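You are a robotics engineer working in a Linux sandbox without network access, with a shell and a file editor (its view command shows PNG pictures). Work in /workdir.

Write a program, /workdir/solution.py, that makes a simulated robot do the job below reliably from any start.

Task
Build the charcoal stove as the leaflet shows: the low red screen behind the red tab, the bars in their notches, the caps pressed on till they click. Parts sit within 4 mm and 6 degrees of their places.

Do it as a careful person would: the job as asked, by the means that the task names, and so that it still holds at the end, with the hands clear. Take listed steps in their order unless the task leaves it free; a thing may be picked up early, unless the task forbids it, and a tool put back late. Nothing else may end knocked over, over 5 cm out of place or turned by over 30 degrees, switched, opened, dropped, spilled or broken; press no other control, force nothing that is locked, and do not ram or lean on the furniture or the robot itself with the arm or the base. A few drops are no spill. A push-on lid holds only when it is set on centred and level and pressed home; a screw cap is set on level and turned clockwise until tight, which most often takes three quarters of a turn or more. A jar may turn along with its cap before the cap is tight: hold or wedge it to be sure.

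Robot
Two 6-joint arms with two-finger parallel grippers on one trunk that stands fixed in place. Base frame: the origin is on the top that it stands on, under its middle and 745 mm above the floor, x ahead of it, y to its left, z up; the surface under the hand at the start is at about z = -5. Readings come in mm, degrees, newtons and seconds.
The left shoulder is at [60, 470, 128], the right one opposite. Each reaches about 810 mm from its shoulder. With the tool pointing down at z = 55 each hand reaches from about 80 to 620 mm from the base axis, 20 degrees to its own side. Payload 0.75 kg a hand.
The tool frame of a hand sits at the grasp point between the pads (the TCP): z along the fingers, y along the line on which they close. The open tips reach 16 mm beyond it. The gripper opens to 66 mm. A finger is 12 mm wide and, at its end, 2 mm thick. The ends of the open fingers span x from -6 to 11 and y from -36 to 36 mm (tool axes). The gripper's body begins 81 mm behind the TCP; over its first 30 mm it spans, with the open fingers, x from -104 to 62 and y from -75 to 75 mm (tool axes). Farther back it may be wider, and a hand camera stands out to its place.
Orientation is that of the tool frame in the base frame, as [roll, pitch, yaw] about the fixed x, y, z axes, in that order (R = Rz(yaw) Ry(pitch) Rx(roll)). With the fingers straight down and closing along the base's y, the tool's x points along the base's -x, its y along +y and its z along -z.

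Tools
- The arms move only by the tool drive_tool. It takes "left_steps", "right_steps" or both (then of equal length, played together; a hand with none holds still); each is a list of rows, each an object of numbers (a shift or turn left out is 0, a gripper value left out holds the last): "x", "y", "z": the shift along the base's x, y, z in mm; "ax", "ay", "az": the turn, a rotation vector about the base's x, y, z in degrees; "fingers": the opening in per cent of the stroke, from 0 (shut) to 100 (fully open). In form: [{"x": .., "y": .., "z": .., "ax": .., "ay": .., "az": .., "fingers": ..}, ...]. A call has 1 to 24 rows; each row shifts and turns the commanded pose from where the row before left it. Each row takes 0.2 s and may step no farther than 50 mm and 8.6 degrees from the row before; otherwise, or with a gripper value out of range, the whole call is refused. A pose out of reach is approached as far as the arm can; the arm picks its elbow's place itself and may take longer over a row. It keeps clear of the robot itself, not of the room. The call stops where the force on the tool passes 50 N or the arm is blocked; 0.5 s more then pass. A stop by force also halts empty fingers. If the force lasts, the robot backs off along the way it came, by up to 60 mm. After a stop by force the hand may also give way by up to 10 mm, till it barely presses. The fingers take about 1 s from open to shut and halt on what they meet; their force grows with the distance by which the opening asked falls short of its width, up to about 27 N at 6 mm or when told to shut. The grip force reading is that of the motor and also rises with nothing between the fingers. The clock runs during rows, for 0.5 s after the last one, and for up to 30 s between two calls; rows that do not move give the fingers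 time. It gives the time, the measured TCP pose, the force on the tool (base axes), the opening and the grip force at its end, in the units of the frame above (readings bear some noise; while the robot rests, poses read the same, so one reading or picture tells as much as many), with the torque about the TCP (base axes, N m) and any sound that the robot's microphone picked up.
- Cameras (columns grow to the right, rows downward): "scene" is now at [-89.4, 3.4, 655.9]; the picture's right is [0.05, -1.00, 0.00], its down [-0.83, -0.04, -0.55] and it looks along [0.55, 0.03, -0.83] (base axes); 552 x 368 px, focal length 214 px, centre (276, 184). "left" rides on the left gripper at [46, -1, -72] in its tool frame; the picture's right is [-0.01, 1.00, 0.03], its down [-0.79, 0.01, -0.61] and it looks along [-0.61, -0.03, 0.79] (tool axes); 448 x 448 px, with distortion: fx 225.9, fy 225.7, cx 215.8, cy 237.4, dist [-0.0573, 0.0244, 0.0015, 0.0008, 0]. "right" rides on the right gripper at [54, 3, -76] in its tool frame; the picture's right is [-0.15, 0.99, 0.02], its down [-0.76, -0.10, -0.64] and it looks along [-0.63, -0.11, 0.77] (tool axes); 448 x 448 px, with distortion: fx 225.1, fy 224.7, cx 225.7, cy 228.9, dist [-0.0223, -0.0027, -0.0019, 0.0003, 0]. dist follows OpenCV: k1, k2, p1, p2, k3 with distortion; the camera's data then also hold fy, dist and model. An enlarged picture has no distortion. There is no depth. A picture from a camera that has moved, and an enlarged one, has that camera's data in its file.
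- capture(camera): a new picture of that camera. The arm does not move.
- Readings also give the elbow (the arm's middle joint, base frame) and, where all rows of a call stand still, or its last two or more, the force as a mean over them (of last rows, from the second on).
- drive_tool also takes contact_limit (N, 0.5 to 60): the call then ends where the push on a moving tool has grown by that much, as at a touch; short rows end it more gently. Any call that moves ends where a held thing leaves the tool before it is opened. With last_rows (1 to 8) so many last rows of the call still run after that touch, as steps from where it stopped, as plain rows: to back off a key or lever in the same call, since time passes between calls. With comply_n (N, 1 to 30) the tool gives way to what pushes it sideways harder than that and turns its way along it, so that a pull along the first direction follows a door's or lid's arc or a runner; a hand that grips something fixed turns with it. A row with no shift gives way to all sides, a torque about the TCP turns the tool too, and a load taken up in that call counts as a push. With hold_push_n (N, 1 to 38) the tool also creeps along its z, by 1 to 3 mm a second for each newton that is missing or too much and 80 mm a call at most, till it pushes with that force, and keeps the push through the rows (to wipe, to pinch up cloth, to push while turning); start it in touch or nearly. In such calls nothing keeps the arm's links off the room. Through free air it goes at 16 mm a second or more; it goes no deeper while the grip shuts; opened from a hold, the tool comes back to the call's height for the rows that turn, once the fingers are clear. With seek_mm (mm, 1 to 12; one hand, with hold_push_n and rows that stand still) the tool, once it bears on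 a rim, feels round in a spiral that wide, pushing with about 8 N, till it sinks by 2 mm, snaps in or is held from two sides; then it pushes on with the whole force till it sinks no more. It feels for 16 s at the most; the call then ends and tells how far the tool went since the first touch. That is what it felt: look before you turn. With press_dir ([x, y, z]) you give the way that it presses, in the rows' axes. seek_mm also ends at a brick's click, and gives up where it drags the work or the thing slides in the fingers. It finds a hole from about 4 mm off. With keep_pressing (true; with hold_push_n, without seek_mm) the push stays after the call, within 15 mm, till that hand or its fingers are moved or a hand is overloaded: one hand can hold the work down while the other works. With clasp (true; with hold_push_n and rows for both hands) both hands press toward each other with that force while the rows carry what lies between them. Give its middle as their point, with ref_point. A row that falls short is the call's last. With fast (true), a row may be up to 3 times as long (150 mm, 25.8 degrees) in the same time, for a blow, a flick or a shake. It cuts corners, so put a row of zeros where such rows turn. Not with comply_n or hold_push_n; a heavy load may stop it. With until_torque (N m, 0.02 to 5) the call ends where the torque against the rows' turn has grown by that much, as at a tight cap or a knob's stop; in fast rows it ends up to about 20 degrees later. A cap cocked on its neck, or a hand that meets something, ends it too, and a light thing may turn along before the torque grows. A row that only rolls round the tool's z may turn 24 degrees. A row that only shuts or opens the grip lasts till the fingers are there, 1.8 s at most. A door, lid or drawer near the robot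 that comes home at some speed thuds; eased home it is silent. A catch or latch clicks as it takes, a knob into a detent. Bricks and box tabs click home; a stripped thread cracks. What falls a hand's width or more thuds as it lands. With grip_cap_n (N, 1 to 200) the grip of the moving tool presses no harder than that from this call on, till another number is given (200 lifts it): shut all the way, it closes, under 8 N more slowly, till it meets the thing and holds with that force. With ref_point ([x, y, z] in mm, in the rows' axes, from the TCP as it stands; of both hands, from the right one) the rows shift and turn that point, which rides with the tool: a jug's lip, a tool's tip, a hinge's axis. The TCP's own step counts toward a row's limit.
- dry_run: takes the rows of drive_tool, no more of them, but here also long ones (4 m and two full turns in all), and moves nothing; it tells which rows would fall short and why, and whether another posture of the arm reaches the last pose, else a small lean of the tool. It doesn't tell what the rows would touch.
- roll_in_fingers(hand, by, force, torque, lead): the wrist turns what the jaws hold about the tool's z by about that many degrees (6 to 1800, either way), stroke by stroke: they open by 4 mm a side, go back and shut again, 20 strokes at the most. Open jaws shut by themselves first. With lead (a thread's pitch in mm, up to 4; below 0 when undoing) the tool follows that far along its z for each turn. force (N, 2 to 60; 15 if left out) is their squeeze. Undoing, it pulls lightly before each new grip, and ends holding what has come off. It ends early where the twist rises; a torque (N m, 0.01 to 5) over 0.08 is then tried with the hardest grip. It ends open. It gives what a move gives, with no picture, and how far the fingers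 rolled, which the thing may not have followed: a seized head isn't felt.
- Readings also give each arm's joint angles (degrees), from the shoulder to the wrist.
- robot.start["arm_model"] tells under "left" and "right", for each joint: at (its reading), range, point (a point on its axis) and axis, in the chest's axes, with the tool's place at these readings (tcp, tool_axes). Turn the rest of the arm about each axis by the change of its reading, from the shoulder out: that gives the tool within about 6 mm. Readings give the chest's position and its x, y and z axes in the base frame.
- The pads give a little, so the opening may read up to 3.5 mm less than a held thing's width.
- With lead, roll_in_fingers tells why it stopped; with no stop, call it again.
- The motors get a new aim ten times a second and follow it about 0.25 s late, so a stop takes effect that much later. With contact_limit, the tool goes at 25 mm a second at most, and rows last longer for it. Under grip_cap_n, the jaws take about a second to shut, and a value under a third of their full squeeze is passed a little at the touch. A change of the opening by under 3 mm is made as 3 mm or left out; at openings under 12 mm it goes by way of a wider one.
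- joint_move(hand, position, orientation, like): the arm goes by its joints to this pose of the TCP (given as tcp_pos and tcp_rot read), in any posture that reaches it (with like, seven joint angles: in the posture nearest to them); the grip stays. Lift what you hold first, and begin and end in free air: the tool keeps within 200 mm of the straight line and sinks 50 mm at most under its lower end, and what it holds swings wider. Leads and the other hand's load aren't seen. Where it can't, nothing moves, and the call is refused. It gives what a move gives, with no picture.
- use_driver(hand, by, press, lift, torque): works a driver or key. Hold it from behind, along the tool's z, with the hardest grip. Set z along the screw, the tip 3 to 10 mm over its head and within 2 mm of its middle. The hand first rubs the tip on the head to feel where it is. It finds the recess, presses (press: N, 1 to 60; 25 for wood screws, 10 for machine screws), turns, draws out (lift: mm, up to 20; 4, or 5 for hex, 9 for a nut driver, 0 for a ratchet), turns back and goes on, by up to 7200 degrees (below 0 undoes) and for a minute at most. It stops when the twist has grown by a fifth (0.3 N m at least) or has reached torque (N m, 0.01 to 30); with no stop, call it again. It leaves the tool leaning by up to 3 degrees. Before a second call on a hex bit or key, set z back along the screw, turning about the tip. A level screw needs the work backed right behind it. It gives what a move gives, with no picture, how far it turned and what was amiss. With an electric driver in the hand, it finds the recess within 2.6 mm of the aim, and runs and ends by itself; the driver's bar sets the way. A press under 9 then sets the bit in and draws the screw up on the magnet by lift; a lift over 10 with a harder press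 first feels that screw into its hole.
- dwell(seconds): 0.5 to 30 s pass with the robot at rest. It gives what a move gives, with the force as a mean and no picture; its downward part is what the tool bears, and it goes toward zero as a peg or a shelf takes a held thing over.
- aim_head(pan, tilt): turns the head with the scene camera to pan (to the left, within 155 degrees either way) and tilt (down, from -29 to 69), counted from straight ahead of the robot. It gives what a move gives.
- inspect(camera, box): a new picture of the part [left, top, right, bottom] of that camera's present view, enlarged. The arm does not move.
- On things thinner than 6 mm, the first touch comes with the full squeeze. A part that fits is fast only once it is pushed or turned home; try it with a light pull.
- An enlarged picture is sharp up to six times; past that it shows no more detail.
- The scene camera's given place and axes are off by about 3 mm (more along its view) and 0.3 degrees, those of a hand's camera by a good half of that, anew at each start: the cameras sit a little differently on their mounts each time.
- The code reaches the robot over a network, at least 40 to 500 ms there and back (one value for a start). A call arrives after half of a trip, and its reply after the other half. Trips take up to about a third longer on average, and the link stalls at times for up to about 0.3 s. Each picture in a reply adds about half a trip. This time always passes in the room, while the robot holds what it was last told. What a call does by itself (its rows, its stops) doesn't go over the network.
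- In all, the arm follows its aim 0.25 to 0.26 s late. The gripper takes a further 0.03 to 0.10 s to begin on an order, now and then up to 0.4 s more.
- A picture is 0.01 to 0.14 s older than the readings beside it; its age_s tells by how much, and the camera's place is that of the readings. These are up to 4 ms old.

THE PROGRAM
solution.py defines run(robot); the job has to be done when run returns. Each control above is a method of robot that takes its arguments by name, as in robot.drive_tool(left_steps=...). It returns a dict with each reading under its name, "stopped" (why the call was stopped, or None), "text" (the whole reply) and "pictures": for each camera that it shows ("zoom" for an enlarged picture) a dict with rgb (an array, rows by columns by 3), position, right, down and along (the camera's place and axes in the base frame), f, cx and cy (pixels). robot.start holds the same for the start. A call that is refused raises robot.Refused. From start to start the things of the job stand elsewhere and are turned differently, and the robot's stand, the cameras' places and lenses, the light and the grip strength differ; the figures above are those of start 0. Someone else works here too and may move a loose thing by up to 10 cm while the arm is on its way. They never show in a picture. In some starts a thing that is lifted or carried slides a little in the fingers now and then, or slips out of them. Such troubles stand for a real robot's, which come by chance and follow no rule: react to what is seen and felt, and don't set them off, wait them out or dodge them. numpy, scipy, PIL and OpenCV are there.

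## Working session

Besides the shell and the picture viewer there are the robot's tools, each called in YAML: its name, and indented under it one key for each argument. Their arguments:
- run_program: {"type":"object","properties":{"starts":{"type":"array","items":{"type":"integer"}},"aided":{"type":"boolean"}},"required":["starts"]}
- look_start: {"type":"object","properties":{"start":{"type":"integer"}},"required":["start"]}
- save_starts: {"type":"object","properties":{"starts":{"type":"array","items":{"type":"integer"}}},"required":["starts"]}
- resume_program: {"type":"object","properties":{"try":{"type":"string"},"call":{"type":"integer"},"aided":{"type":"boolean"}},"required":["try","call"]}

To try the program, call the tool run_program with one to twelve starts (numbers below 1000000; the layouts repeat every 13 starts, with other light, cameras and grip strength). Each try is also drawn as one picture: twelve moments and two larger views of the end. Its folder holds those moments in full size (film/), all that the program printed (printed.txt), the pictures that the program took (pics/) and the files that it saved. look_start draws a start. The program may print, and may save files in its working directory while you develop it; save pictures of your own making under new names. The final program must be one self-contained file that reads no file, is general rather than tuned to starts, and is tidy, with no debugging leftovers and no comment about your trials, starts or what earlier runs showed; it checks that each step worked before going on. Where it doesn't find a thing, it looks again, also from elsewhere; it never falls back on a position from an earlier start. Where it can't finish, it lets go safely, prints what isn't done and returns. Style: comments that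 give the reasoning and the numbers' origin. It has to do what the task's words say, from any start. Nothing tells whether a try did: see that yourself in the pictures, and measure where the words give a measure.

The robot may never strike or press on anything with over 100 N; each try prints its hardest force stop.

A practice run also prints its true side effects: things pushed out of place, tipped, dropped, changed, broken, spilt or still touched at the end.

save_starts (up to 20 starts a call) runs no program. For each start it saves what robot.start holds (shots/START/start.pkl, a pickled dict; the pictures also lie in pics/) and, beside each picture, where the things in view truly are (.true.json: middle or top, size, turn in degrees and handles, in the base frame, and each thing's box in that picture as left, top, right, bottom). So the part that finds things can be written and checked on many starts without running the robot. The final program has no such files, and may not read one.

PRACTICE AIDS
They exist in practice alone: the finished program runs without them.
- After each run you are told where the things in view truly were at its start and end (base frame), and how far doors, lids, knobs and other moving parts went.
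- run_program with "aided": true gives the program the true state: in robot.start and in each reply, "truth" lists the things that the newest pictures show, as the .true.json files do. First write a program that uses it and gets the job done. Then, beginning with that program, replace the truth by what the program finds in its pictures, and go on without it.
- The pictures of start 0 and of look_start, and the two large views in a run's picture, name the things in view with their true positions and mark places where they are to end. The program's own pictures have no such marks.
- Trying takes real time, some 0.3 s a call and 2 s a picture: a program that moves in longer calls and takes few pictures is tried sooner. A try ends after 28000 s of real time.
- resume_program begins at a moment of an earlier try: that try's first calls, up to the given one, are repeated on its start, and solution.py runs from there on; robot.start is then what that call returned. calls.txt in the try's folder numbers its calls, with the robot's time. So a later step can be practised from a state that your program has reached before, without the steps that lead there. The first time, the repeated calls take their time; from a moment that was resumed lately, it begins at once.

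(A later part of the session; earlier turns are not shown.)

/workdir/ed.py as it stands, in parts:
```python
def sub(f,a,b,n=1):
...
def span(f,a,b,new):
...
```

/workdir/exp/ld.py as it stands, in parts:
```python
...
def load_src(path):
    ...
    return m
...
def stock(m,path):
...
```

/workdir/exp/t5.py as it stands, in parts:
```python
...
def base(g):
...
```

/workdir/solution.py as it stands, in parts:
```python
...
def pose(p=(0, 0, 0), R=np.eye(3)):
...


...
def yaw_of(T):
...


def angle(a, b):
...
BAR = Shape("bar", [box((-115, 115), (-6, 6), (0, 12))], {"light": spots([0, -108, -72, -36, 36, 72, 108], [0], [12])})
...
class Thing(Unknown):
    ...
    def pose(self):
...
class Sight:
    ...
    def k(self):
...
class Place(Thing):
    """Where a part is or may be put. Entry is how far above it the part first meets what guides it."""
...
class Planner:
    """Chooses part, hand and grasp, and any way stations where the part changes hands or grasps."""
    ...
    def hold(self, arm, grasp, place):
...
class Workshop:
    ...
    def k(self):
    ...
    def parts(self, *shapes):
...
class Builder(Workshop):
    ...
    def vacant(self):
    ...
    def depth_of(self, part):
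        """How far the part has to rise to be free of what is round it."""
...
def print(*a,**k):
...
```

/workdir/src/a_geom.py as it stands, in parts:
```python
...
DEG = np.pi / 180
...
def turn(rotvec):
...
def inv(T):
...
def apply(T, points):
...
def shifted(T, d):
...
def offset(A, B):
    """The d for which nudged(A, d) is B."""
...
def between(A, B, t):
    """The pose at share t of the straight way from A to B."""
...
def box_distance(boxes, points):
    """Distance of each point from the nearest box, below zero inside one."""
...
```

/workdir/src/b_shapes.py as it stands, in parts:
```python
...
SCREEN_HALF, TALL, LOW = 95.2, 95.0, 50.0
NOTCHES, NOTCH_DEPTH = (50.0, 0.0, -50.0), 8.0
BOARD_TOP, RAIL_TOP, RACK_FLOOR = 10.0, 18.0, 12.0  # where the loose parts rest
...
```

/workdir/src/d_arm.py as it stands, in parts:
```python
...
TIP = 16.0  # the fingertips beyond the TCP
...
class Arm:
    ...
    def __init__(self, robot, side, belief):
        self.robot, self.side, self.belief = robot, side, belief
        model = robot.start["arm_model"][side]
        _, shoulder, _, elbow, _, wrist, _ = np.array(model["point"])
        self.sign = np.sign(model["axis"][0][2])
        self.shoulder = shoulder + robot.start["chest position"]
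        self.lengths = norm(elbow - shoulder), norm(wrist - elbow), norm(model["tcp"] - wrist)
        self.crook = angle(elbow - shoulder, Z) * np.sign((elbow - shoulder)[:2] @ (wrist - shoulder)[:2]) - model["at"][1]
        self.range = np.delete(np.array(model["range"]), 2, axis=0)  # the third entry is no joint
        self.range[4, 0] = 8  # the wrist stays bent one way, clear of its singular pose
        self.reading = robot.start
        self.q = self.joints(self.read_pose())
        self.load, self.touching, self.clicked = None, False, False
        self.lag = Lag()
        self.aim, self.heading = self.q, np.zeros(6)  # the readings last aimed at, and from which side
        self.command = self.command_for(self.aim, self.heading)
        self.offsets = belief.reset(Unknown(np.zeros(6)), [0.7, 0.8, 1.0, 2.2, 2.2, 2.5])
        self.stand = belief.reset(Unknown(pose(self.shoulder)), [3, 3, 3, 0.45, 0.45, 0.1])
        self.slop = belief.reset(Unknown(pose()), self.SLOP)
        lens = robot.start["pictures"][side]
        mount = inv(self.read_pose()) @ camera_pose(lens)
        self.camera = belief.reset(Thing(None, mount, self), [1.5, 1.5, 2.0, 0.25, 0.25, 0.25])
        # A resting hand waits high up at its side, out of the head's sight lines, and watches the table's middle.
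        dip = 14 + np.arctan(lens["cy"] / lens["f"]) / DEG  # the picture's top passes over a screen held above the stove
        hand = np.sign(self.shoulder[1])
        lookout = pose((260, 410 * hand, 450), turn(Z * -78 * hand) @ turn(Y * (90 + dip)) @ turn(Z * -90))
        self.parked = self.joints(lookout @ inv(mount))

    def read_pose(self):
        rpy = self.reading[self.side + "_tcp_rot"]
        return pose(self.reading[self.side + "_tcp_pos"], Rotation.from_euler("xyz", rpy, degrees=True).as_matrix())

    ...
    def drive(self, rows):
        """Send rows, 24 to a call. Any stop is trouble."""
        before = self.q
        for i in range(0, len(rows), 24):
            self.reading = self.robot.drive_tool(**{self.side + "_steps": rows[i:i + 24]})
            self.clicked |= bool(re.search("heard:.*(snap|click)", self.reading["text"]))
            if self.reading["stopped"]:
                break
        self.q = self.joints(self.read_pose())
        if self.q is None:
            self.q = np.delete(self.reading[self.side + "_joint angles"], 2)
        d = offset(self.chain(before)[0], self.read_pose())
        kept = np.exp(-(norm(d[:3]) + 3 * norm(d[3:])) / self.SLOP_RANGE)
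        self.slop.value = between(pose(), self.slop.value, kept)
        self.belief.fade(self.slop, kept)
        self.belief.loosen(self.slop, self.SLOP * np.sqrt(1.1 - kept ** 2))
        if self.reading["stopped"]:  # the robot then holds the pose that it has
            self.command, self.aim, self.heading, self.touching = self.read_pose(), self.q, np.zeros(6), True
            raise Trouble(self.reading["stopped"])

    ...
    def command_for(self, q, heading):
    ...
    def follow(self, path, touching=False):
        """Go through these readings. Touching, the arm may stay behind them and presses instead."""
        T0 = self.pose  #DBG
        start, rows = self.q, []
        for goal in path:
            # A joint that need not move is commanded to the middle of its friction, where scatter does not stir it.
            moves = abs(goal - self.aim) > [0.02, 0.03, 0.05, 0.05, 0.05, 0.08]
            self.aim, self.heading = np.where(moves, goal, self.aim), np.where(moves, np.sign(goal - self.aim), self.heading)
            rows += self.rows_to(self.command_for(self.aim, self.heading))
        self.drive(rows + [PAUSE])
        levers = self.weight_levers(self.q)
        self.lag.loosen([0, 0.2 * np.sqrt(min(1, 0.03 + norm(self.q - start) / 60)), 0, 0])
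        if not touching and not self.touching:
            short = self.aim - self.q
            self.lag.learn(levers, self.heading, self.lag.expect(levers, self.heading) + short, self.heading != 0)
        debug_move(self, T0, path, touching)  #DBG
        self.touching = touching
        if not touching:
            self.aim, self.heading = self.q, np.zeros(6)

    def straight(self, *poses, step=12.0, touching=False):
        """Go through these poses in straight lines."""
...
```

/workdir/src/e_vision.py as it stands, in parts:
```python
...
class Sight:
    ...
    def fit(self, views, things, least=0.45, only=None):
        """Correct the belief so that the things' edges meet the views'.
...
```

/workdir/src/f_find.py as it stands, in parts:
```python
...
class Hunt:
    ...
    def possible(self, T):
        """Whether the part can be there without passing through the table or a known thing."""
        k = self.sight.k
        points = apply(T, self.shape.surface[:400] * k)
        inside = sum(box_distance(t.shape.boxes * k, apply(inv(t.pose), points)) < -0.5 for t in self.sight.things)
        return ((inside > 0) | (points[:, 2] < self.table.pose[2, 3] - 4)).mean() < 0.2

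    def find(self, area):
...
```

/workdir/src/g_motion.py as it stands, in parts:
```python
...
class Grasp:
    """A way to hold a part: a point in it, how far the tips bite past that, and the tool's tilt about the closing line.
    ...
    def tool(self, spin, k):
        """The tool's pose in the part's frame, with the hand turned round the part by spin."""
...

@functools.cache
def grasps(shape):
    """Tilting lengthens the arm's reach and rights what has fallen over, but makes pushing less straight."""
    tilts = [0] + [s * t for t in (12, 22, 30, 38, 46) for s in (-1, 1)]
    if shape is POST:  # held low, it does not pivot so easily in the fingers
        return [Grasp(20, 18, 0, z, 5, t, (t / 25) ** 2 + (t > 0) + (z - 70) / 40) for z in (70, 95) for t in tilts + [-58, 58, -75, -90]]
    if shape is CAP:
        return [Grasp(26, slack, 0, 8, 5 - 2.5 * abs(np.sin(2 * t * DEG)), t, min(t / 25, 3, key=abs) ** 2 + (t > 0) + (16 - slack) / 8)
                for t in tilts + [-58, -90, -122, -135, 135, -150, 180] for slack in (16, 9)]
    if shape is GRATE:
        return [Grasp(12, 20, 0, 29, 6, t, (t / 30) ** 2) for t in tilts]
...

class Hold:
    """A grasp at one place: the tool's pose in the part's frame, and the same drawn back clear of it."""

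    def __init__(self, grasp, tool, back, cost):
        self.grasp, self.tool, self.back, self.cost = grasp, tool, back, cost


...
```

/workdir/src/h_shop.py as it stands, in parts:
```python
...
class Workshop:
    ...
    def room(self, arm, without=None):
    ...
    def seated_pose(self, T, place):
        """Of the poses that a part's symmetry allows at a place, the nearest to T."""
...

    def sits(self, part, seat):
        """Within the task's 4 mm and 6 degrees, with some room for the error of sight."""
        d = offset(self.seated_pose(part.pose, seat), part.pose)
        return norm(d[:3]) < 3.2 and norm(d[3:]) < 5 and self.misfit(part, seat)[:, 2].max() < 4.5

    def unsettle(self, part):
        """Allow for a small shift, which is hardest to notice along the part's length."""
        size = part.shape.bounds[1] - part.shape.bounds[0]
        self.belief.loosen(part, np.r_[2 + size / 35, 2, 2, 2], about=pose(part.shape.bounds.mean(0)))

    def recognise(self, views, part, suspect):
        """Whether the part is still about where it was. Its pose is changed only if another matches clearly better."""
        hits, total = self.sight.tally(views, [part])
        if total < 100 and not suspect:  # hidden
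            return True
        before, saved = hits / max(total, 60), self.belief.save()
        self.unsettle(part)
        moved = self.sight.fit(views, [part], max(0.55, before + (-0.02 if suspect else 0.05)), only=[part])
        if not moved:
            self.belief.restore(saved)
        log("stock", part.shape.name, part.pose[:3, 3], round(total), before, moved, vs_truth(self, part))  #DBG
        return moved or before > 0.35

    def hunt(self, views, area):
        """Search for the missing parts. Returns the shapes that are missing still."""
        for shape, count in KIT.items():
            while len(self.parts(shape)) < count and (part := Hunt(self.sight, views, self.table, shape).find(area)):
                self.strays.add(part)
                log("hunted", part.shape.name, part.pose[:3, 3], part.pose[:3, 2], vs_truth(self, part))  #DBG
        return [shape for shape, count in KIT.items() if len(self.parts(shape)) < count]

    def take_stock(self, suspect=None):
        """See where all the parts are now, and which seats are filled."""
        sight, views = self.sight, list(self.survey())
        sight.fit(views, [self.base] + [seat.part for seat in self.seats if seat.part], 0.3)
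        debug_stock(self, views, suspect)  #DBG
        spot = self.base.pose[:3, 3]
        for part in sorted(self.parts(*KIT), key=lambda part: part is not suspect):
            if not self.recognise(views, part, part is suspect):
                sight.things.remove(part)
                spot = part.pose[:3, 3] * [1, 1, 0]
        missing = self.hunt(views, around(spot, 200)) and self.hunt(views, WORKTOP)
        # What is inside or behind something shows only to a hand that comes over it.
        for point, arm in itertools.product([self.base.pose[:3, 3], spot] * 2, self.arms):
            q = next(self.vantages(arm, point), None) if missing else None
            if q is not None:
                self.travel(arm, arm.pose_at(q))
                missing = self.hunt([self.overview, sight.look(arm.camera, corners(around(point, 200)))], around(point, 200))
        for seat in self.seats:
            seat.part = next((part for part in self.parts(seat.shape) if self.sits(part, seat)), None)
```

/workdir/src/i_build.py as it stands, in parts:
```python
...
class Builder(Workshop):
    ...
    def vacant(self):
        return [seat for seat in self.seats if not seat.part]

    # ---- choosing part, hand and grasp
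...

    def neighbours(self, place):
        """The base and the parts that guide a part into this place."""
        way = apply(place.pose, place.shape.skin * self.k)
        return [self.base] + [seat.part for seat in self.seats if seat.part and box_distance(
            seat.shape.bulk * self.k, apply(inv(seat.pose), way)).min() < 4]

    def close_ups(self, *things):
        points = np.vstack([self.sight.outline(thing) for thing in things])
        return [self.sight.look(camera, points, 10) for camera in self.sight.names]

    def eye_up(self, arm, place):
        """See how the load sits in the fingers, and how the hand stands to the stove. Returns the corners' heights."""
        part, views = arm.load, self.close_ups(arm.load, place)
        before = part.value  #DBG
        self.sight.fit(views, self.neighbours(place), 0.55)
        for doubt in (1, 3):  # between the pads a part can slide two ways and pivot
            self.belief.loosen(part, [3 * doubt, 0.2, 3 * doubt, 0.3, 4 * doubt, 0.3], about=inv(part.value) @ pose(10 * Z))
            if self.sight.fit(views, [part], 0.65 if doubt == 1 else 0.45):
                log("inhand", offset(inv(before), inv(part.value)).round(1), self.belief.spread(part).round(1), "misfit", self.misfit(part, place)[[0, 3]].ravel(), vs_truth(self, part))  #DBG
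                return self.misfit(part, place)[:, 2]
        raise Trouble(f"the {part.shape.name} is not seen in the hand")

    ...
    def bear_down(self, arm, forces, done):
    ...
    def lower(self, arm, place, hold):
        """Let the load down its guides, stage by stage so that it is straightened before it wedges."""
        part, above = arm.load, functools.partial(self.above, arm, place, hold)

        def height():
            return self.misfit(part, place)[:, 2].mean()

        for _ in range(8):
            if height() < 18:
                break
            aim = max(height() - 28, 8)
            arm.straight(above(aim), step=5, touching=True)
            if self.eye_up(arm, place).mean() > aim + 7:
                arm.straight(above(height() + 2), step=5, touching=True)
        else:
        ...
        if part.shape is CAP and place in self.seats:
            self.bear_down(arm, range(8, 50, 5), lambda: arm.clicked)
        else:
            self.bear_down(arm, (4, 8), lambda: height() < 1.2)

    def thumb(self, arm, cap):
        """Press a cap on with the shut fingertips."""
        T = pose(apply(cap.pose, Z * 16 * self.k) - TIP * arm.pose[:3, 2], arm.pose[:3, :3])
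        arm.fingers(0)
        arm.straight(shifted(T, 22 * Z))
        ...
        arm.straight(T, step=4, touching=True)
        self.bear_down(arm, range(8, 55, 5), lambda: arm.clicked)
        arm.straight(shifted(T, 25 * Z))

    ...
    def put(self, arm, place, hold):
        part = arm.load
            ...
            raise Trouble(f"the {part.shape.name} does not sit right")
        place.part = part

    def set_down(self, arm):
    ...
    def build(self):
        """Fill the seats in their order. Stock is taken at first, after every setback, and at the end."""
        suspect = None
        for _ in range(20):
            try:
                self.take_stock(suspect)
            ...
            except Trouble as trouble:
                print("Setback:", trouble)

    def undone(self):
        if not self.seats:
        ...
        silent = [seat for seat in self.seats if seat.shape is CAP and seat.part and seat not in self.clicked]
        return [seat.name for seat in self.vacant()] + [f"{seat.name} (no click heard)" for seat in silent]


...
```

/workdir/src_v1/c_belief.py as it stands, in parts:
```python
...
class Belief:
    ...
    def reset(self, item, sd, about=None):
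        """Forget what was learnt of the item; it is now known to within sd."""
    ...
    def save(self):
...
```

View /tmp/m.png

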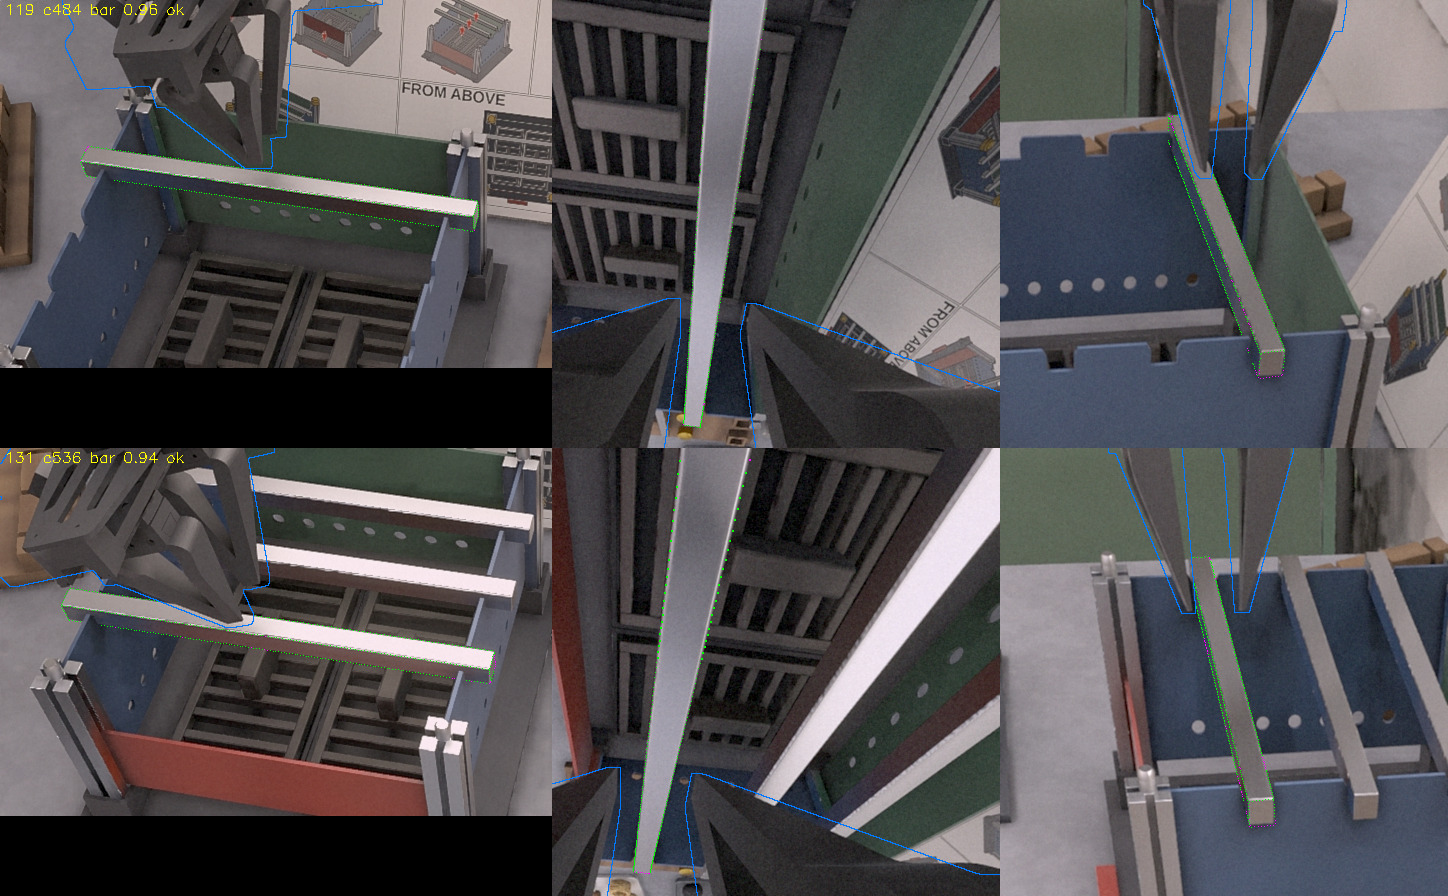

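```bash
cd /workdir && sed -n 452,478p runs/023_start5/log.txt | cut -c1-170; cat > exp/t31.py <<'E'
from ld import *
m=load_src('/workdir/solution.py'); globals().update({k:v for k,v in m.__dict__.items() if not k.startswith('__')}); print=m._print
job,suspect,views,truths=stock(m,'/workdir/runs/023_start5/stock568.pkl')
seat=job.vacant()[0]; print(seat.name,seat.pose[:3,3],job.k,job.base.pose[:3,3],yaw_of(job.base.pose))
for p in job.parts(BAR): print(p.pose[:3,3],yaw_of(p.pose),angle(p.pose[:3,2],Z),job.depth_of(p),job.table.pose[2,3])
pl=Planner(BAR,job.arms,job.room,job.mishaps)
for p in job.parts(BAR)+[seat]:
    P=p if p is seat else Place('o',BAR,p.value,p.parent,job.depth_of(p),p)
    for arm in job.arms:
        print(arm.side,[(g.tilt,int(g.point[0]),round(h.cost,1)) for g in pl.grasps if (h:=pl.hold(arm,g,P))][:6])
E
cd exp && python3 t31.py | cut -c1-200
```

```text
[517] mv l n=5 [0.2 -0.9 49.] err [1.6 0.4 -1.6] [0.3 0.3 0.1] F [1. -3. -6.] w 20.4
[520] fit#115 low screen scene+left+right q=0.99 zz=0.8
[520] placed 0.99 [-0. 3. -0. 0.6 3.1 0.6] False est-true [3. 0.7 -1.4] yaw -0.5 tilt 0.3/0
[520] plan back bar -> way station right [300. -200. 16.] 2 [0. 0. 6.] 0 0.0
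[522] mv l n=23 [1.1 270.4 261.] err [-2.3 0.7 0.6] [-0.4 -1.7 -0.5] F [6. 1. 2.] w 20.4
[525] mv r n=24 [24.5 153.7 -315.] err [2.8 0.2 0.] [-0.1 -0.3 -0.6] F [2. 1. 4.] w 66.0
[526] fit#116 bar right q=0.97 zz=1.6
[526] seen [0.9 -0.2 -0.3 0. -0. -0.] est-true [0.4 -2.7 -1.7] yaw -0.7 tilt 0.1/0
[528] mv r n=3 [-3.1 1.2 -13.2] err [0.1 -1.1 1.] [-0.2 -0. -0.5] F [1. 1. 3.] w 26.0
[529] mv r n=3 [-0.1 1.1 -21.] err [-0.1 -1.5 0.6] [0. -0.2 -0.1] F [0. 1. 4.] w 26.0
[530] grip 11.5 11.97 30.2 [1.2 0.6 0.2 0.1 -0.1 0.]
[531] mv rT n=3 [-0. 0. 18.] err [0.5 -1.1 -0.1] [0.1 0. -0.3] F [1. 1. -10.] w 11.5
[532] mv r n=18 [-150.6 199.9 -15.9] err [0.9 -1. 0.2] [-0.3 0.1 0.1] F [-0. 1. 2.] w 11.5
[535] fit#117 base scene+left+right q=0.96 zz=0.1
[535] fit#118 bar scene+left+right q=0.97 zz=7.3
[535] inhand [-0.8 -0.1 -1. -1.4 0.6 0.] [0.4 0.2 0.4 0.6 0.2 0.2] misfit [2. -1.9 18.5 1.1 -2. 19.3] est-true [2.5 -2. -2.8] yaw 0.2 tilt 1.3/0
[536] mv rT n=3 [-1.2 2.1 -10.9] err [3.2 0.3 2.] [-0. -0. -0.2] F [-1. -6. 1.] w 11.5
[539] fit#119 base scene+left+right q=0.96 zz=0.3
[539] fit#120 bar scene+left+right q=0.94 zz=2.3
[539] inhand [0. -0.1 -0.3 -0.1 0.1 -0.] [0.4 0.1 0.4 0.5 0.2 0.2] misfit [3. 0.1 9.5 3.6 0.1 9.6] est-true [2.3 -1.9 -3.1] yaw -0.1 tilt 0.1/1
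[540] mv rT n=3 [-3.3 -0.1 -10.6] err [3.1 -0.2 1.] [-0.3 0.1 -0.1] F [0. 2. 3.] w 11.5
[542] mv r n=3 [0.8 0.5 33.] err [1.4 -2.5 -2.6] [-0.6 0.3 0.1] F [1. 2. -6.] w 25.4
[545] fit#121 bar scene+left+right q=0.99 zz=3.6
[545] placed 0.99 [2.8 -0.3 -2.9 3.2 -0.3 -0.8] False est-true [2.9 -2.3 -3.5] yaw -0.1 tilt 1.7/0
[545] PRINT Setback: no bar is within reach
[547] mv r n=28 [120.9 -353.4 336.3] err [1.9 0.2 1.1] [1. -0.7 0.2] F [4. -4. 4.] w 25.4
[568] time 871.8 873.03 119.11
back bar [423.4  97.1 124. ] 0.9978800512989103 [373.7  92.9  15.3] 4.712251151872894
[ 390.8 -211.7   15.3] 96.85559985541714 0.012301265203608861 2 -2.7050827425985817
[ 340.6 -200.1   15.4] 100.4227271230593 0.015374497500511418 2 -2.7050827425985817
[153.   -0.3  -4.5] 89.90258546990138 1.6774006347868229 0 -2.7050827425985817
left []
right [(0, 0, 0.0), (-12, 0, 0.0), (12, 0, 0.0), (-22, 0, 0.1), (22, 0, 0.0), (-30, 0, np.float64(0.3))]
left []
right [(0, 0, 0.0), (-12, 0, 0.0), (12, 0, 0.0), (-22, 0, 0.1), (22, 0, np.float64(0.0)), (-30, 0, np.float64(0.3))]
left []
right []
left [(0, 0, 1.4), (-12, 0, 0.0), (12, 0, 0.2), (-22, 0, 0.0), (22, 0, 0.2), (-30, 0, np.float64(0.1))]
right [(-46, -20, np.float64(6.0)), (46, 20, np.float64(5.3))]
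```

```bash
cd /workdir && grep -l "left the tool" runs/*/log.txt runs/*/printed.txt 2>/dev/null; f=$(grep -l "left the tool" runs/016*/log.txt | head -1); n=$(grep -n "left the tool" $f | head -1 | cut -d: -f1); sed -n "$((n-6)),$((n+2))p" $f | cut -c1-200; d=$(dirname $f); tail -6 $d/calls.txt | cut -c1-200
```

```text
runs/016_start0/log.txt
runs/023_start0/log.txt
runs/016_start0/printed.txt
runs/023_start0/printed.txt
[84]    fit#24 grate left q=0.90 zz=0.8 
[84] seen [ 0.54 -0.22 -0.09  0.11 -0.07  0.12] [1.85 1.62 0.29 0.12 0.11 0.19] est-true [-7.08 -0.53 -0.35] yaw -0.0 tilt 0.2/0
[86]       mv l n=3 [ -1.3  -0.2 -15.5] err [ 0.9 -0.2  1.6] [-0.2 -0.4 -0.2] F [ 1. -1.  5.] w 32.9
[87]       mv l n=4 [ -1.    0.2 -26.3] err [ 0.1 -0.4 -0.5] [-0.1 -0.1  0.2] F [ 1. -1.  5.] w 32.9
[88] grip 12.2 12.52 26.4 [ 0.25 -0.33  1.15 -0.06  0.03 -0.25]
[89]       mv l n=3 [ 0.  0. 20.] err [-1.8  1.2 -3.6] [0.4 0.6 0.1] F [  1.  -0. -13.] w 12.2
[90] STOP stopped in row 13 (left hand): the held thing left the tool; the commanded pose is now the measured one
[90]       mv l n=15 [  45.9 -183.8   28.9] err [ 1.5 -1.2 16.4] [-0.4 -0.2 -0.1] F [ 1. -1.  0.] w 0.0
85 203.6 s drive_tool
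86 205.0 s drive_tool
87 206.6 s drive_tool
88 208.0 s drive_tool
89 209.4 s drive_tool
90 213.1 s drive_tool
```

View /workdir/runs/023_start5/dbg/stock92_scene.jpg

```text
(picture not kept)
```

```bash
cd /workdir && ls runs/023_start2/*.pkl | head -30; grep "hunted\|PRINT" runs/023_start2/log.txt | cut -c1-170 | head -30; python3 -c "
from PIL import Image
im=Image.open('runs/023_start2/dbg/stock886_scene.jpg'); print(im.size); im.crop((450,250,1300,850)).save('/tmp/m.png')"
```

```text
runs/023_start2/moves.pkl
runs/023_start2/record.pkl
runs/023_start2/state_prep.pkl
runs/023_start2/stock1006.pkl
runs/023_start2/stock1026.pkl
runs/023_start2/stock1046.pkl
runs/023_start2/stock1066.pkl
runs/023_start2/stock1086.pkl
runs/023_start2/stock1106.pkl
runs/023_start2/stock1126.pkl
runs/023_start2/stock1146.pkl
runs/023_start2/stock1166.pkl
runs/023_start2/stock1186.pkl
runs/023_start2/stock1206.pkl
runs/023_start2/stock1226.pkl
runs/023_start2/stock788.pkl
runs/023_start2/stock886.pkl
runs/023_start2/stock906.pkl
runs/023_start2/stock91.pkl
runs/023_start2/stock926.pkl
runs/023_start2/stock946.pkl
runs/023_start2/stock966.pkl
runs/023_start2/stock986.pkl
[886] hunted post [576.7 21.9 9.1] [-0.1 1. 0.] est-true [-6. 11.2 3.3] yaw 2.5 tilt 89.0/89
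[886] hunted cap [465.2 368. 176.3] [-0. -0.1 -1.] est-true [-7.1 2.3 -3.6] yaw -18.6 tilt 175.1/7
[886] hunted cap [290.2 -286.7 8.7] [-0.1 -0.2 1.] est-true [29.2 -432.5 -132.7] yaw -30.9 tilt 15.2/2
[886] PRINT Setback: no post is within reach
[906] PRINT Setback: no post is within reach
[926] PRINT Setback: no post is within reach
[946] PRINT Setback: no post is within reach
[966] PRINT Setback: no post is within reach
[986] PRINT Setback: no post is within reach
[1006] PRINT Setback: no post is within reach
[1026] PRINT Setback: no post is within reach
[1046] PRINT Setback: no post is within reach
[1066] PRINT Setback: no post is within reach
[1086] PRINT Setback: no post is within reach
[1106] PRINT Setback: no post is within reach
[1126] PRINT Setback: no post is within reach
[1146] PRINT Setback: no post is within reach
[1166] PRINT Setback: no post is within reach
[1186] PRINT Setback: no post is within reach
[1206] PRINT Setback: no post is within reach
[1226] PRINT Setback: no post is within reach
[1226] PRINT Not done: back left post, back right post, back tall screen, back bar, middle bar, front bar, back left cap, back right cap, front left cap, front right cap
(1762, 1175)
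```

View /tmp/m.png

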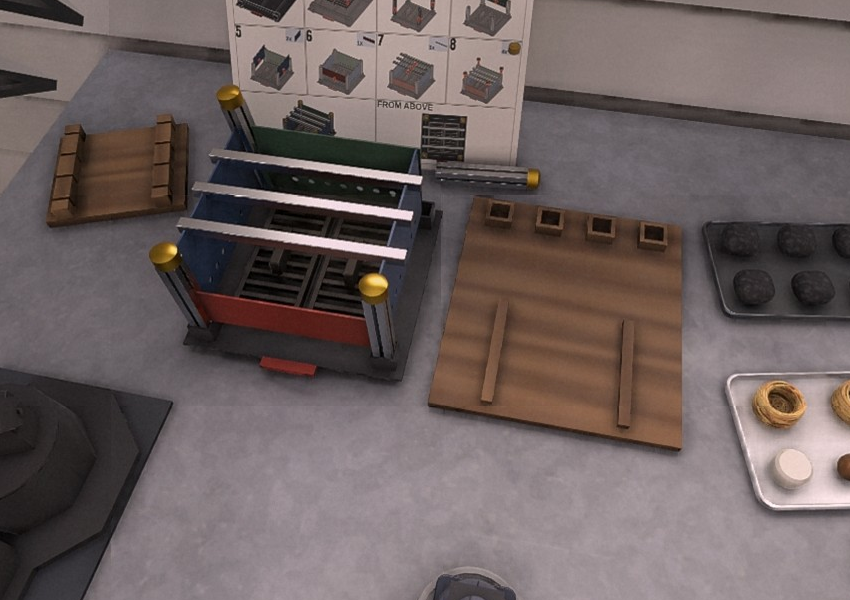

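```bash
cd /workdir && for s in 0 2; do grep "mv .P\|TEXT\|plan .* cap" runs/023_start$s/log.txt | awk '/plan .* cap/{f=1} f' | cut -c1-130 | sed 's/n=1 //' | head -62; done | awk '{$1="";print}' | grep -v "P4 \|P0 " | head -90
```

```text
 plan back left cap -> way station right [306. -171. 6.] 2 [0 0 8] -12 0.31
 plan back left cap -> back left cap left [150. 0. -5.] 0 [0 0 8] -12 0.41
 mv lP8 [-2.3 1.1 -1.9] err [2.3 -1.1 1.9] [-0.2 -0.4 0.5] F [-4. 2. 7.] w 26.1
 mv lP13 [-2.2 1.2 -1.8] err [2.2 -1.2 1.8] [-0.1 -0.3 0.5] F [-1. 0. 12.] w 26.1
 mv lP18 [-2.4 1.1 -1.6] err [2.4 -1.1 1.6] [-0.2 -0.3 0.3] F [1. -1. 16.] w 26.1
 mv lP23 [-2.3 1.3 -1.5] err [2.3 -1.3 1.5] [-0.1 -0.3 0.3] F [-2. 0. 17.] w 26.1
 mv lP28 [-1.8 0.9 -1.3] err [1.8 -0.9 1.3] [0. -0.3 0.2] F [3. -4. 25.] w 26.1
 mv lP33 [-1.6 0.8 -1.3] err [1.6 -0.8 1.3] [0. -0.2 0.2] F [0. -1. 26.] w 26.1
 TEXT ['heard: snap']
 mv lP38 [-0.8 0.9 -0.3] err [0.8 -0.9 0.3] [0.2 0.1 0.3] F [-4. 0. 27.] w 26.1
 plan back right cap -> back right cap right [289. -234. 6.] 2 [0 0 8] -30 2.33
 mv rP8 [-1. 0.2 -1.7] err [1. -0.2 1.7] [0.5 0.1 0.1] F [-1. -3. 9.] w 25.9
 mv rP13 [-0.7 0.2 -1.6] err [0.7 -0.2 1.6] [0.5 0. 0.] F [-2. -1. 13.] w 25.9
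 mv rP18 [-0.6 0.5 -1.5] err [0.6 -0.5 1.5] [0.4 0.1 0.1] F [4. 4. 18.] w 25.9
 TEXT ['heard: snap']
 mv rP23 [-0.6 0.8 -0.5] err [0.6 -0.8 0.5] [0.2 0.1 0.2] F [2. 2. 21.] w 25.9
 plan front left cap -> way station right [291. -281. 5.] 4 [0 0 8] -12 0.33
 plan front left cap -> front left cap left [151. -2. -4.] 0 [0 0 8] -12 0.4
 plan front left cap -> front left cap left [153. -3. -4.] 0 [0 0 8] 0 0.72
 plan front left cap -> front left cap left [153. -3. -5.] 0 [0 0 8] -12 0.92
 mv lP8 [0.1 -0.1 -1.5] err [-0.1 0.1 1.5] [-0.2 -0.2 -0.2] F [4. -6. 7.] w 26.1
 mv lP13 [0.2 -0.4 -1.4] err [-0.2 0.4 1.4] [-0.2 -0.1 -0.2] F [2. -4. 9.] w 26.1
 mv lP18 [0.4 -0.6 -1.3] err [-0.4 0.6 1.3] [-0.2 -0.1 -0.3] F [4. -5. 16.] w 26.1
 mv lP23 [0.6 -0.9 -1.3] err [-0.6 0.9 1.3] [-0.1 -0.2 -0.2] F [3. -5. 19.] w 26.1
 mv lP28 [0.9 -1.3 -1.2] err [-0.9 1.3 1.2] [0. -0. -0.2] F [2. -2. 19.] w 26.1
 mv lP33 [1.1 -1.8 -1.1] err [-1.1 1.8 1.1] [0.2 -0.1 -0.4] F [-1. -1. 21.] w 26.1
 mv lP38 [1.4 -1.6 -1.] err [-1.4 1.6 1.] [0.2 -0.1 -0.4] F [3. -5. 27.] w 26.1
 TEXT ['heard: snap']
 mv lP43 [1.8 -1.8 -0.1] err [-1.8 1.8 0.1] [0.4 0.1 -0.2] F [2. -3. 29.] w 26.3
 plan front right cap -> front right cap right [251. -289. 5.] 4 [0 0 8] 0 0.06
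 mv rP8 [0.1 0. -1.6] err [-0.1 -0. 1.6] [0.5 -0.2 0.] F [1. 3. 12.] w 26.5
 mv rP13 [0. 0. -1.4] err [-0. -0. 1.4] [0.5 -0.2 0.] F [1. 4. 15.] w 26.5
 mv rP18 [0.1 0.1 -1.4] err [-0.1 -0.1 1.4] [0.4 -0.2 0.] F [-2. -3. 16.] w 26.5
 TEXT ['heard: snap']
 mv rP23 [0.3 0.7 -0.7] err [-0.3 -0.7 0.7] [0.4 -0.2 0.1] F [2. 7. 23.] w 26.5
 mv lP8 [-1. 1.4 -0.1] err [1. -1.4 0.1] [0.4 0.1 0.2] F [-4. 7. -2.] w 12.2
 plan back left cap -> back left cap left [428. 36. 6.] 2 [0 0 8] -22 2.71
 mv lP8 [-0.3 -0.6 -2.3] err [0.3 0.6 2.3] [-0.1 -0.5 0.1] F [4. -2. 6.] w 26.6
 mv lP13 [0.6 -0.7 -1.8] err [-0.6 0.7 1.8] [-0.1 -0.2 0.] F [2. -1. 8.] w 26.6
 mv lP18 [0.7 -0.8 -1.8] err [-0.7 0.8 1.8] [-0.1 -0.3 0.2] F [8. -1. 12.] w 26.6
 mv lP23 [1.3 -1. -1.9] err [-1.3 1. 1.9] [-0.1 -0.3 0.2] F [6. -2. 19.] w 26.6
 mv lP28 [1.5 -1.1 -1.7] err [-1.5 1.1 1.7] [-0.2 -0.2 0.1] F [3. -2. 18.] w 26.6
 mv lP33 [1.9 -1. -1.3] err [-1.9 1. 1.3] [-0.1 -0. 0.2] F [5. -1. 24.] w 26.6
 mv lP38 [2.5 -1.2 -0.9] err [-2.5 1.2 0.9] [0.1 0.1 0.2] F [3. -0. 23.] w 26.6
 mv lP43 [2.8 -1.5 -0.6] err [-2.8 1.5 0.6] [0. 0.3 -0.] F [4. -1. 24.] w 26.6
 TEXT ['heard: snap']
 mv lP48 [2.9 -1.5 1.7] err [-2.9 1.5 -1.7] [0.3 0.6 0.2] F [8. -2. 26.] w 26.6
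 plan back right cap -> way station right [408. -150. 4.] 4 [0 0 8] 0 0.0
 plan back right cap -> back right cap left [151. 2. -5.] 0 [0 0 8] -12 0.24
 mv lP8 [-0.2 -0.8 -2.] err [0.2 0.8 2.] [-0.4 -0.1 0.1] F [-2. 2. 10.] w 26.2
 mv lP13 [0.1 -1. -2.] err [-0.1 1. 2.] [-0.4 0. 0.1] F [-2. 1. 13.] w 26.2
 mv lP18 [0.1 -1. -1.9] err [-0.1 1. 1.9] [-0.4 0.2 -0.] F [4. -4. 19.] w 26.2
 mv lP23 [0.2 -1.2 -1.8] err [-0.2 1.2 1.8] [-0.3 0.4 -0.] F [-0. -1. 19.] w 26.2
 mv lP28 [0.3 -1.1 -1.7] err [-0.3 1.1 1.7] [-0.2 0.3 -0.1] F [-0. 0. 24.] w 26.2
 mv lP33 [0.8 -1.3 -1.3] err [-0.8 1.3 1.3] [-0.2 0.4 -0.] F [5. -5. 28.] w 26.2
 mv lP38 [1.9 -2. 1.8] err [-1.9 2. -1.8] [0.2 0.9 0.1] F [-2. 1. 27.] w 25.1
 mv lP43 [2.4 -2.2 1.8] err [-2.4 2.2 -1.8] [0.2 1.1 0.2] F [3. -1. 31.] w 25.1
 mv lP48 [2.4 -2.3 1.9] err [-2.4 2.3 -1.9] [0.3 1.2 0.1] F [-2. 3. 34.] w 25.1
 mv lP8 [-1.7 -0. -2.6] err [1.7 0. 2.6] [-0.3 -0.3 0.2] F [3. -3. 14.] w 0.0
 mv lP13 [-1.5 -0. -2.2] err [1.5 0. 2.2] [-0.2 -0.3 0.] F [2. -2. 14.] w 0.0
 mv lP18 [-0.4 -0.6 -1.8] err [0.4 0.6 1.8] [0. 0.1 0.1] F [-4. 4. 15.] w 0.0
 mv lP23 [-0.4 -0.1 -1.6] err [0.4 0.1 1.6] [-0.1 0.1 0.1] F [8. -5. 27.] w 0.0
 TEXT ['heard: snap']
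 mv lP28 [-0.4 -0.8 -1.3] err [0.4 0.8 1.3] [0. 0.2 0.2] F [-3. 3. 21.] w 0.0
 plan front left cap -> way station right [404. -85. 6.] 2 [0 0 8] -12 0.23
 plan front left cap -> front left cap left [150. 0. -5.] 0 [0 0 8] 0 0.0
 mv lP8 [-0.2 0.3 -1.7] err [0.2 -0.3 1.7] [-0.2 -0.3 -0.2] F [-4. 3. 17.] w 25.8
 mv lP13 [-0.6 0.9 -1.6] err [0.6 -0.9 1.6] [-0.3 -0.5 -0.2] F [-4. 3. 20.] w 25.8
 mv lP18 [-0.6 0.9 -1.6] err [0.6 -0.9 1.6] [-0.3 -0.5 -0.2] F [-2. 0. 22.] w 25.8
 mv lP23 [-0.6 0.7 -1.5] err [0.6 -0.7 1.5] [-0.6 -0.3 -0.3] F [-1. 0. 27.] w 25.8
 TEXT ['heard: snap']
 mv lP28 [-0.1 0.6 -0.5] err [0.1 -0.6 0.5] [-0.4 -0.1 -0.4] F [-2. 2. 26.] w 25.8
 plan front right cap -> front right cap left [435. -29. 4.] 4 [0 0 8] -30 3.71
 mv lP8 [0.7 0.3 -2.1] err [-0.7 -0.3 2.1] [-0.6 -0.5 -0.3] F [2. -5. 8.] w 26.6
 mv lP13 [0.7 -0.2 -1.8] err [-0.7 0.2 1.8] [-0.6 -0.4 -0.3] F [-1. 0. 11.] w 26.6
 mv lP18 [0.9 -0.3 -1.8] err [-0.9 0.3 1.8] [-0.6 -0.4 -0.3] F [3. -4. 16.] w 26.6
 mv lP23 [1.4 -1. -1.9] err [-1.4 1. 1.9] [-0.5 -0.3 -0.2] F [2. -2. 17.] w 26.6
 mv lP28 [1.5 -1.4 -1.7] err [-1.5 1.4 1.7] [-0.4 -0.3 -0.3] F [2. -2. 21.] w 26.6
 mv lP33 [2. -1.7 -1.2] err [-2. 1.7 1.2] [-0.2 -0.2 -0.3] F [0. -1. 25.] w 26.6
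 mv lP38 [2.6 -2.5 0.2] err [-2.6 2.5 -0.2] [-0. 0. -0.4] F [2. -3. 26.] w 26.6
 mv lP43 [3.9 -4.2 2.] err [-3.9 4.2 -2.] [0.3 0.4 -0.4] F [2. -4. 30.] w 26.6
 mv lP48 [4.6 -4.8 5.3] err [-4.6 4.8 -5.3] [1.1 0.8 -0.5] F [1. -2. 29.] w 26.6
 mv lP8 [-1.5 2.5 -5.6] err [1.5 -2.5 5.6] [-1.1 -0.5 0.2] F [2. -1. 17.] w 0.0
 mv lP13 [-1. 1.4 -4.9] err [1. -1.4 4.9] [-1.1 -0.4 0.3] F [3. -3. 22.] w 0.0
 mv lP18 [-1. 0.2 -4.5] err [1. -0.2 4.5] [-0.8 -0.3 0.] F [1. -1. 23.] w 0.0
 TEXT ['heard: snap']
 mv lP23 [-0.5 0.2 -4.3] err [0.5 -0.2 4.3] [-0.7 -0.2 0.] F [2. -2. 28.] w 0.0
 TEXT ['heard: thud, thud']
```

```bash
cd /workdir && cat ed.py && cp -r src src_v2 && cat > /tmp/e.py <<'E'
from ed import *
sub('b_shapes','(50.0, 0.0, -50.0), 8.0','(50.0, 0.0, -50.0), 10.0')
sub('d_arm','''        self.aim, self.heading = self.q, np.zeros(6)  # the readings last aimed at, and from which side
        self.command = self.command_for(self.aim, self.heading)
''','''        self.guess_command()
''')
sub('d_arm','''    def read_pose(self):''','''    def guess_command(self):
        """Rows count from the robot's commanded pose, which it never tells: it is about one sag above the tool."""
        self.aim, self.heading = self.q, np.zeros(6)  # the readings last aimed at, and from which side
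        self.command, self.free_moves = self.command_for(self.aim, self.heading), 0

    def read_pose(self):''')
sub('d_arm','''        if self.reading["stopped"]:  # the robot then holds the pose that it has
            self.command, self.aim, self.heading, self.touching = self.read_pose(), self.q, np.zeros(6), True
''','''        if self.reading["stopped"]:
            self.guess_command()
''')
sub('d_arm','''        if not touching and not self.touching:
            short''','''        self.free_moves += not touching
        if not touching and self.free_moves <= 3:  # the first moves in free air correct the guessed command
            self.command = between(self.command, self.command_for(self.q, self.heading), 1 / self.free_moves)
        elif not touching and not self.touching:
            short''')
sub('f_find','''        inside = sum(box_distance(t.shape.boxes * k, apply(inv(t.pose), points)) < -0.5 for t in self.sight.things)
        return ((inside > 0) | (points[:, 2] < self.table.pose[2, 3] - 4)).mean() < 0.2
''','''        gaps = np.min([box_distance(t.shape.boxes * k, apply(inv(t.pose), points)) for t in self.sight.things], axis=0)
        return ((gaps < -0.5) | (points[:, 2] < self.table.pose[2, 3] - 4)).mean() < 0.2 and (gaps < 1).mean() < 0.7
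''')
sub('g_motion','''@functools.cache
def grasps(shape):
    """Tilting lengthens the arm's reach and rights what has fallen over, but makes pushing less straight."""
    tilts''','''@functools.cache
def grasps(shape):
    """Each grasp has a shallower variant for where the fingertips lack room."""
    return [Grasp(width, slack, x, z, bite - less, tilt, cost + less)
            for width, slack, x, z, bite, tilt, cost in deep_grasps(shape) for less in (0, 2.5)]


def deep_grasps(shape):
    """Tilting lengthens the arm's reach and rights what has fallen over, but makes pushing less straight."""
    tilts''')
s=open('src/g_motion.py').read()
a=s.index('def deep_grasps'); b=s.index('class Hold')
s=s[:a]+s[a:b].replace('Grasp(','(')+s[b:]
open('src/g_motion.py','w').write(s)
span('h_shop','    def sits(self','    def unsettle','''    def sits(self, part, seat):
        """Once all the way down, a part is held true by its guides; beside them it would be a centimetre off.

        Only a bar is free along its length. The task allows 4 mm, of which 1 is left for the error of sight.
        """
        misfit = self.misfit(part, seat)
        along, _, up = misfit.mean(0) @ seat.pose[:3, :3]
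        return abs(misfit).max() < 6.5 and angle(part.pose[:3, 2], Z) < 15 and up < 3 and (part.shape is not BAR or abs(along) < 3)

    def snap(self, part, seat):
        """The guides tell a seated part's pose better than sight does."""
        T = self.seated_pose(part.pose, seat)
        along = offset(T, part.pose)[0] * (part.shape is BAR)
        part.value, part.parent, seat.part = inv(self.base.pose) @ T @ pose(along * X), self.base, part
        self.belief.reset(part, [0.5, 0.5, 0.3, 0.25, 0.25, 0.5])

    def settle(self, part):
        """A part that seems to lie flat on the table does so exactly. A bar's four sides are alike."""
        middle, T = pose(part.shape.bounds.mean(0) * self.k), part.pose
        T = T @ middle
        if part.shape is BAR:
            T = max((T @ pose(R=turn(X * roll)) for roll in (0, 90, 180, 270)), key=lambda T: T[2, 2])
        level = pose(T[:3, 3], T[:3, :3] @ turn(np.cross(T[2, :3].round(), T[2, :3]) / DEG)) @ inv(middle)
        height = apply(level, part.shape.skin * self.k)[:, 2].min() - self.table.pose[2, 3]
        lies = abs(T[2, :3]).max() > np.cos(3 * DEG) and abs(height) < 3.5
        part.value, part.parent = inv(self.table.pose) @ (shifted(level, -height * Z) if lies else T @ inv(middle)), self.table
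        self.belief.reset(part, 0.5)

    def neighbours(self, place):
        """The filled seats whose parts guide a part into this place or lie over it."""
        way = apply(place.pose, place.shape.skin * self.k)
        return [seat for seat in self.seats if seat.part and seat is not place
                and box_distance(seat.shape.bulk * self.k, apply(inv(seat.pose), way)).min() < 4]

    def shut_in(self, seat):
        """Whether later parts are in the way, so that pulling at this one would take the stove apart."""
        return any(self.seats.index(other) > self.seats.index(seat) for other in self.neighbours(seat))

''')
sub('h_shop','''                self.strays.add(part)
''','''                self.strays.add(part)
                self.settle(part)
''')
sub('h_shop','''        for seat in self.seats:
            seat.part = next((part for part in self.parts(seat.shape) if self.sits(part, seat)), None)
''','''        for seat in self.seats:
            seat.part = None
            for part in self.parts(seat.shape):
                if self.sits(part, seat):
                    self.snap(part, seat)
''')
span('i_build','    def neighbours(self','    def close_ups','')
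sub('i_build','self.sight.fit(views, self.neighbours(place), 0.55)','self.sight.fit(views, [self.base] + [seat.part for seat in self.neighbours(place)], 0.55)')
sub('i_build','''            self.bear_down(arm, range(8, 50, 5), lambda: arm.clicked)
''','''            self.bear_down(arm, range(8, 50, 5), lambda: arm.clicked or height() < -1.5)  # or the pads slip down it
''')
sub('i_build','''        T = pose(apply(cap.pose, Z * 16 * self.k) - TIP * arm.pose[:3, 2], arm.pose[:3, :3])
''','''        R = arm.pose[:3, :3]
        corner = TIP * Z - np.clip(40 * R[2, 0], -5, 5) * X  # of tilted fingers, the lowest one
        T = pose(apply(cap.pose, Z * 16 * self.k) - R @ corner, R)
''')
sub('i_build','range(8, 55, 5)','range(8, 65, 5)')
sub('i_build','''        place.part = part
''','''        if place in self.seats:
            self.snap(part, place)
        else:
            self.settle(part)
''')
sub('i_build','''        return [seat for seat in self.seats if not seat.part]
''','''        """The seats that are still to be filled, and can be."""
        return [seat for seat in self.seats if not (seat.part or seat in self.clicked or self.shut_in(seat))]
''')
sub('i_build','return [seat.name for seat in self.vacant()] +','return [seat.name for seat in self.seats if not seat.part] +')
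sub('i_build','''        suspect = None
        for _ in range(20):
''','''        suspect, setbacks = None, collections.Counter()
        while max(setbacks.values(), default=0) < 4 and setbacks.total() < 25:
''')
sub('i_build','''                print("Setback:", trouble)
''','''                print("Setback:", trouble)
                setbacks[str(trouble), len(self.vacant())] += 1
''')
E
python3 /tmp/e.py 2>&1 || PYTHONPATH=. python3 /tmp/e.py; python3 --version; cat pt.sh
```

```text
def sub(f,a,b,n=1):
    s=open(f).read(); assert s.count(a)>=1,(f,a); open(f,'w').write(s.replace(a,b,n))
def span(f,a,b,new):
    s=open(f).read(); i=s.index(a); j=s.index(b,i) if b else len(s); open(f,'w').write(s[:i]+new+s[j:])
Traceback (most recent call last):
  File "/tmp/e.py", line 2, in <module>
    sub('b_shapes','(50.0, 0.0, -50.0), 8.0','(50.0, 0.0, -50.0), 10.0')
    ~~~^^^^^^^^^^^^^^^^^^^^^^^^^^^^^^^^^^^^^^^^^^^^^^^^^^^^^^^^^^^^^^^^^
  File "/workdir/ed.py", line 2, in sub
    s=open(f).read(); assert s.count(a)>=1,(f,a); open(f,'w').write(s.replace(a,b,n))
      ~~~~^^^
FileNotFoundError: [Errno 2] No such file or directory: 'b_shapes'
Python 3.13.15
export OMP_NUM_THREADS=1 OPENBLAS_NUM_THREADS=1
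cd /workdir; (python3 exp/plan_test.py 0 1 2 3 4 5 6 > /tmp/p1.txt 2>&1 &  python3 exp/plan_test.py 7 8 9 10 11 12 > /tmp/p2.txt 2>&1; wait; tail -n 14 /tmp/p1.txt /tmp/p2.txt)Traceback (most recent call last):
  File "/tmp/e.py", line 2, in <module>
    sub('b_shapes','(50.0, 0.0, -50.0), 8.0','(50.0, 0.0, -50.0), 10.0')
    ~~~^^^^^^^^^^^^^^^^^^^^^^^^^^^^^^^^^^^^^^^^^^^^^^^^^^^^^^^^^^^^^^^^^
  File "/workdir/ed.py", line 2, in sub
    s=open(f).read(); assert s.count(a)>=1,(f,a); open(f,'w').write(s.replace(a,b,n))
      ~~~~^^^
FileNotFoundError: [Errno 2] No such file or directory: 'b_shapes'
```

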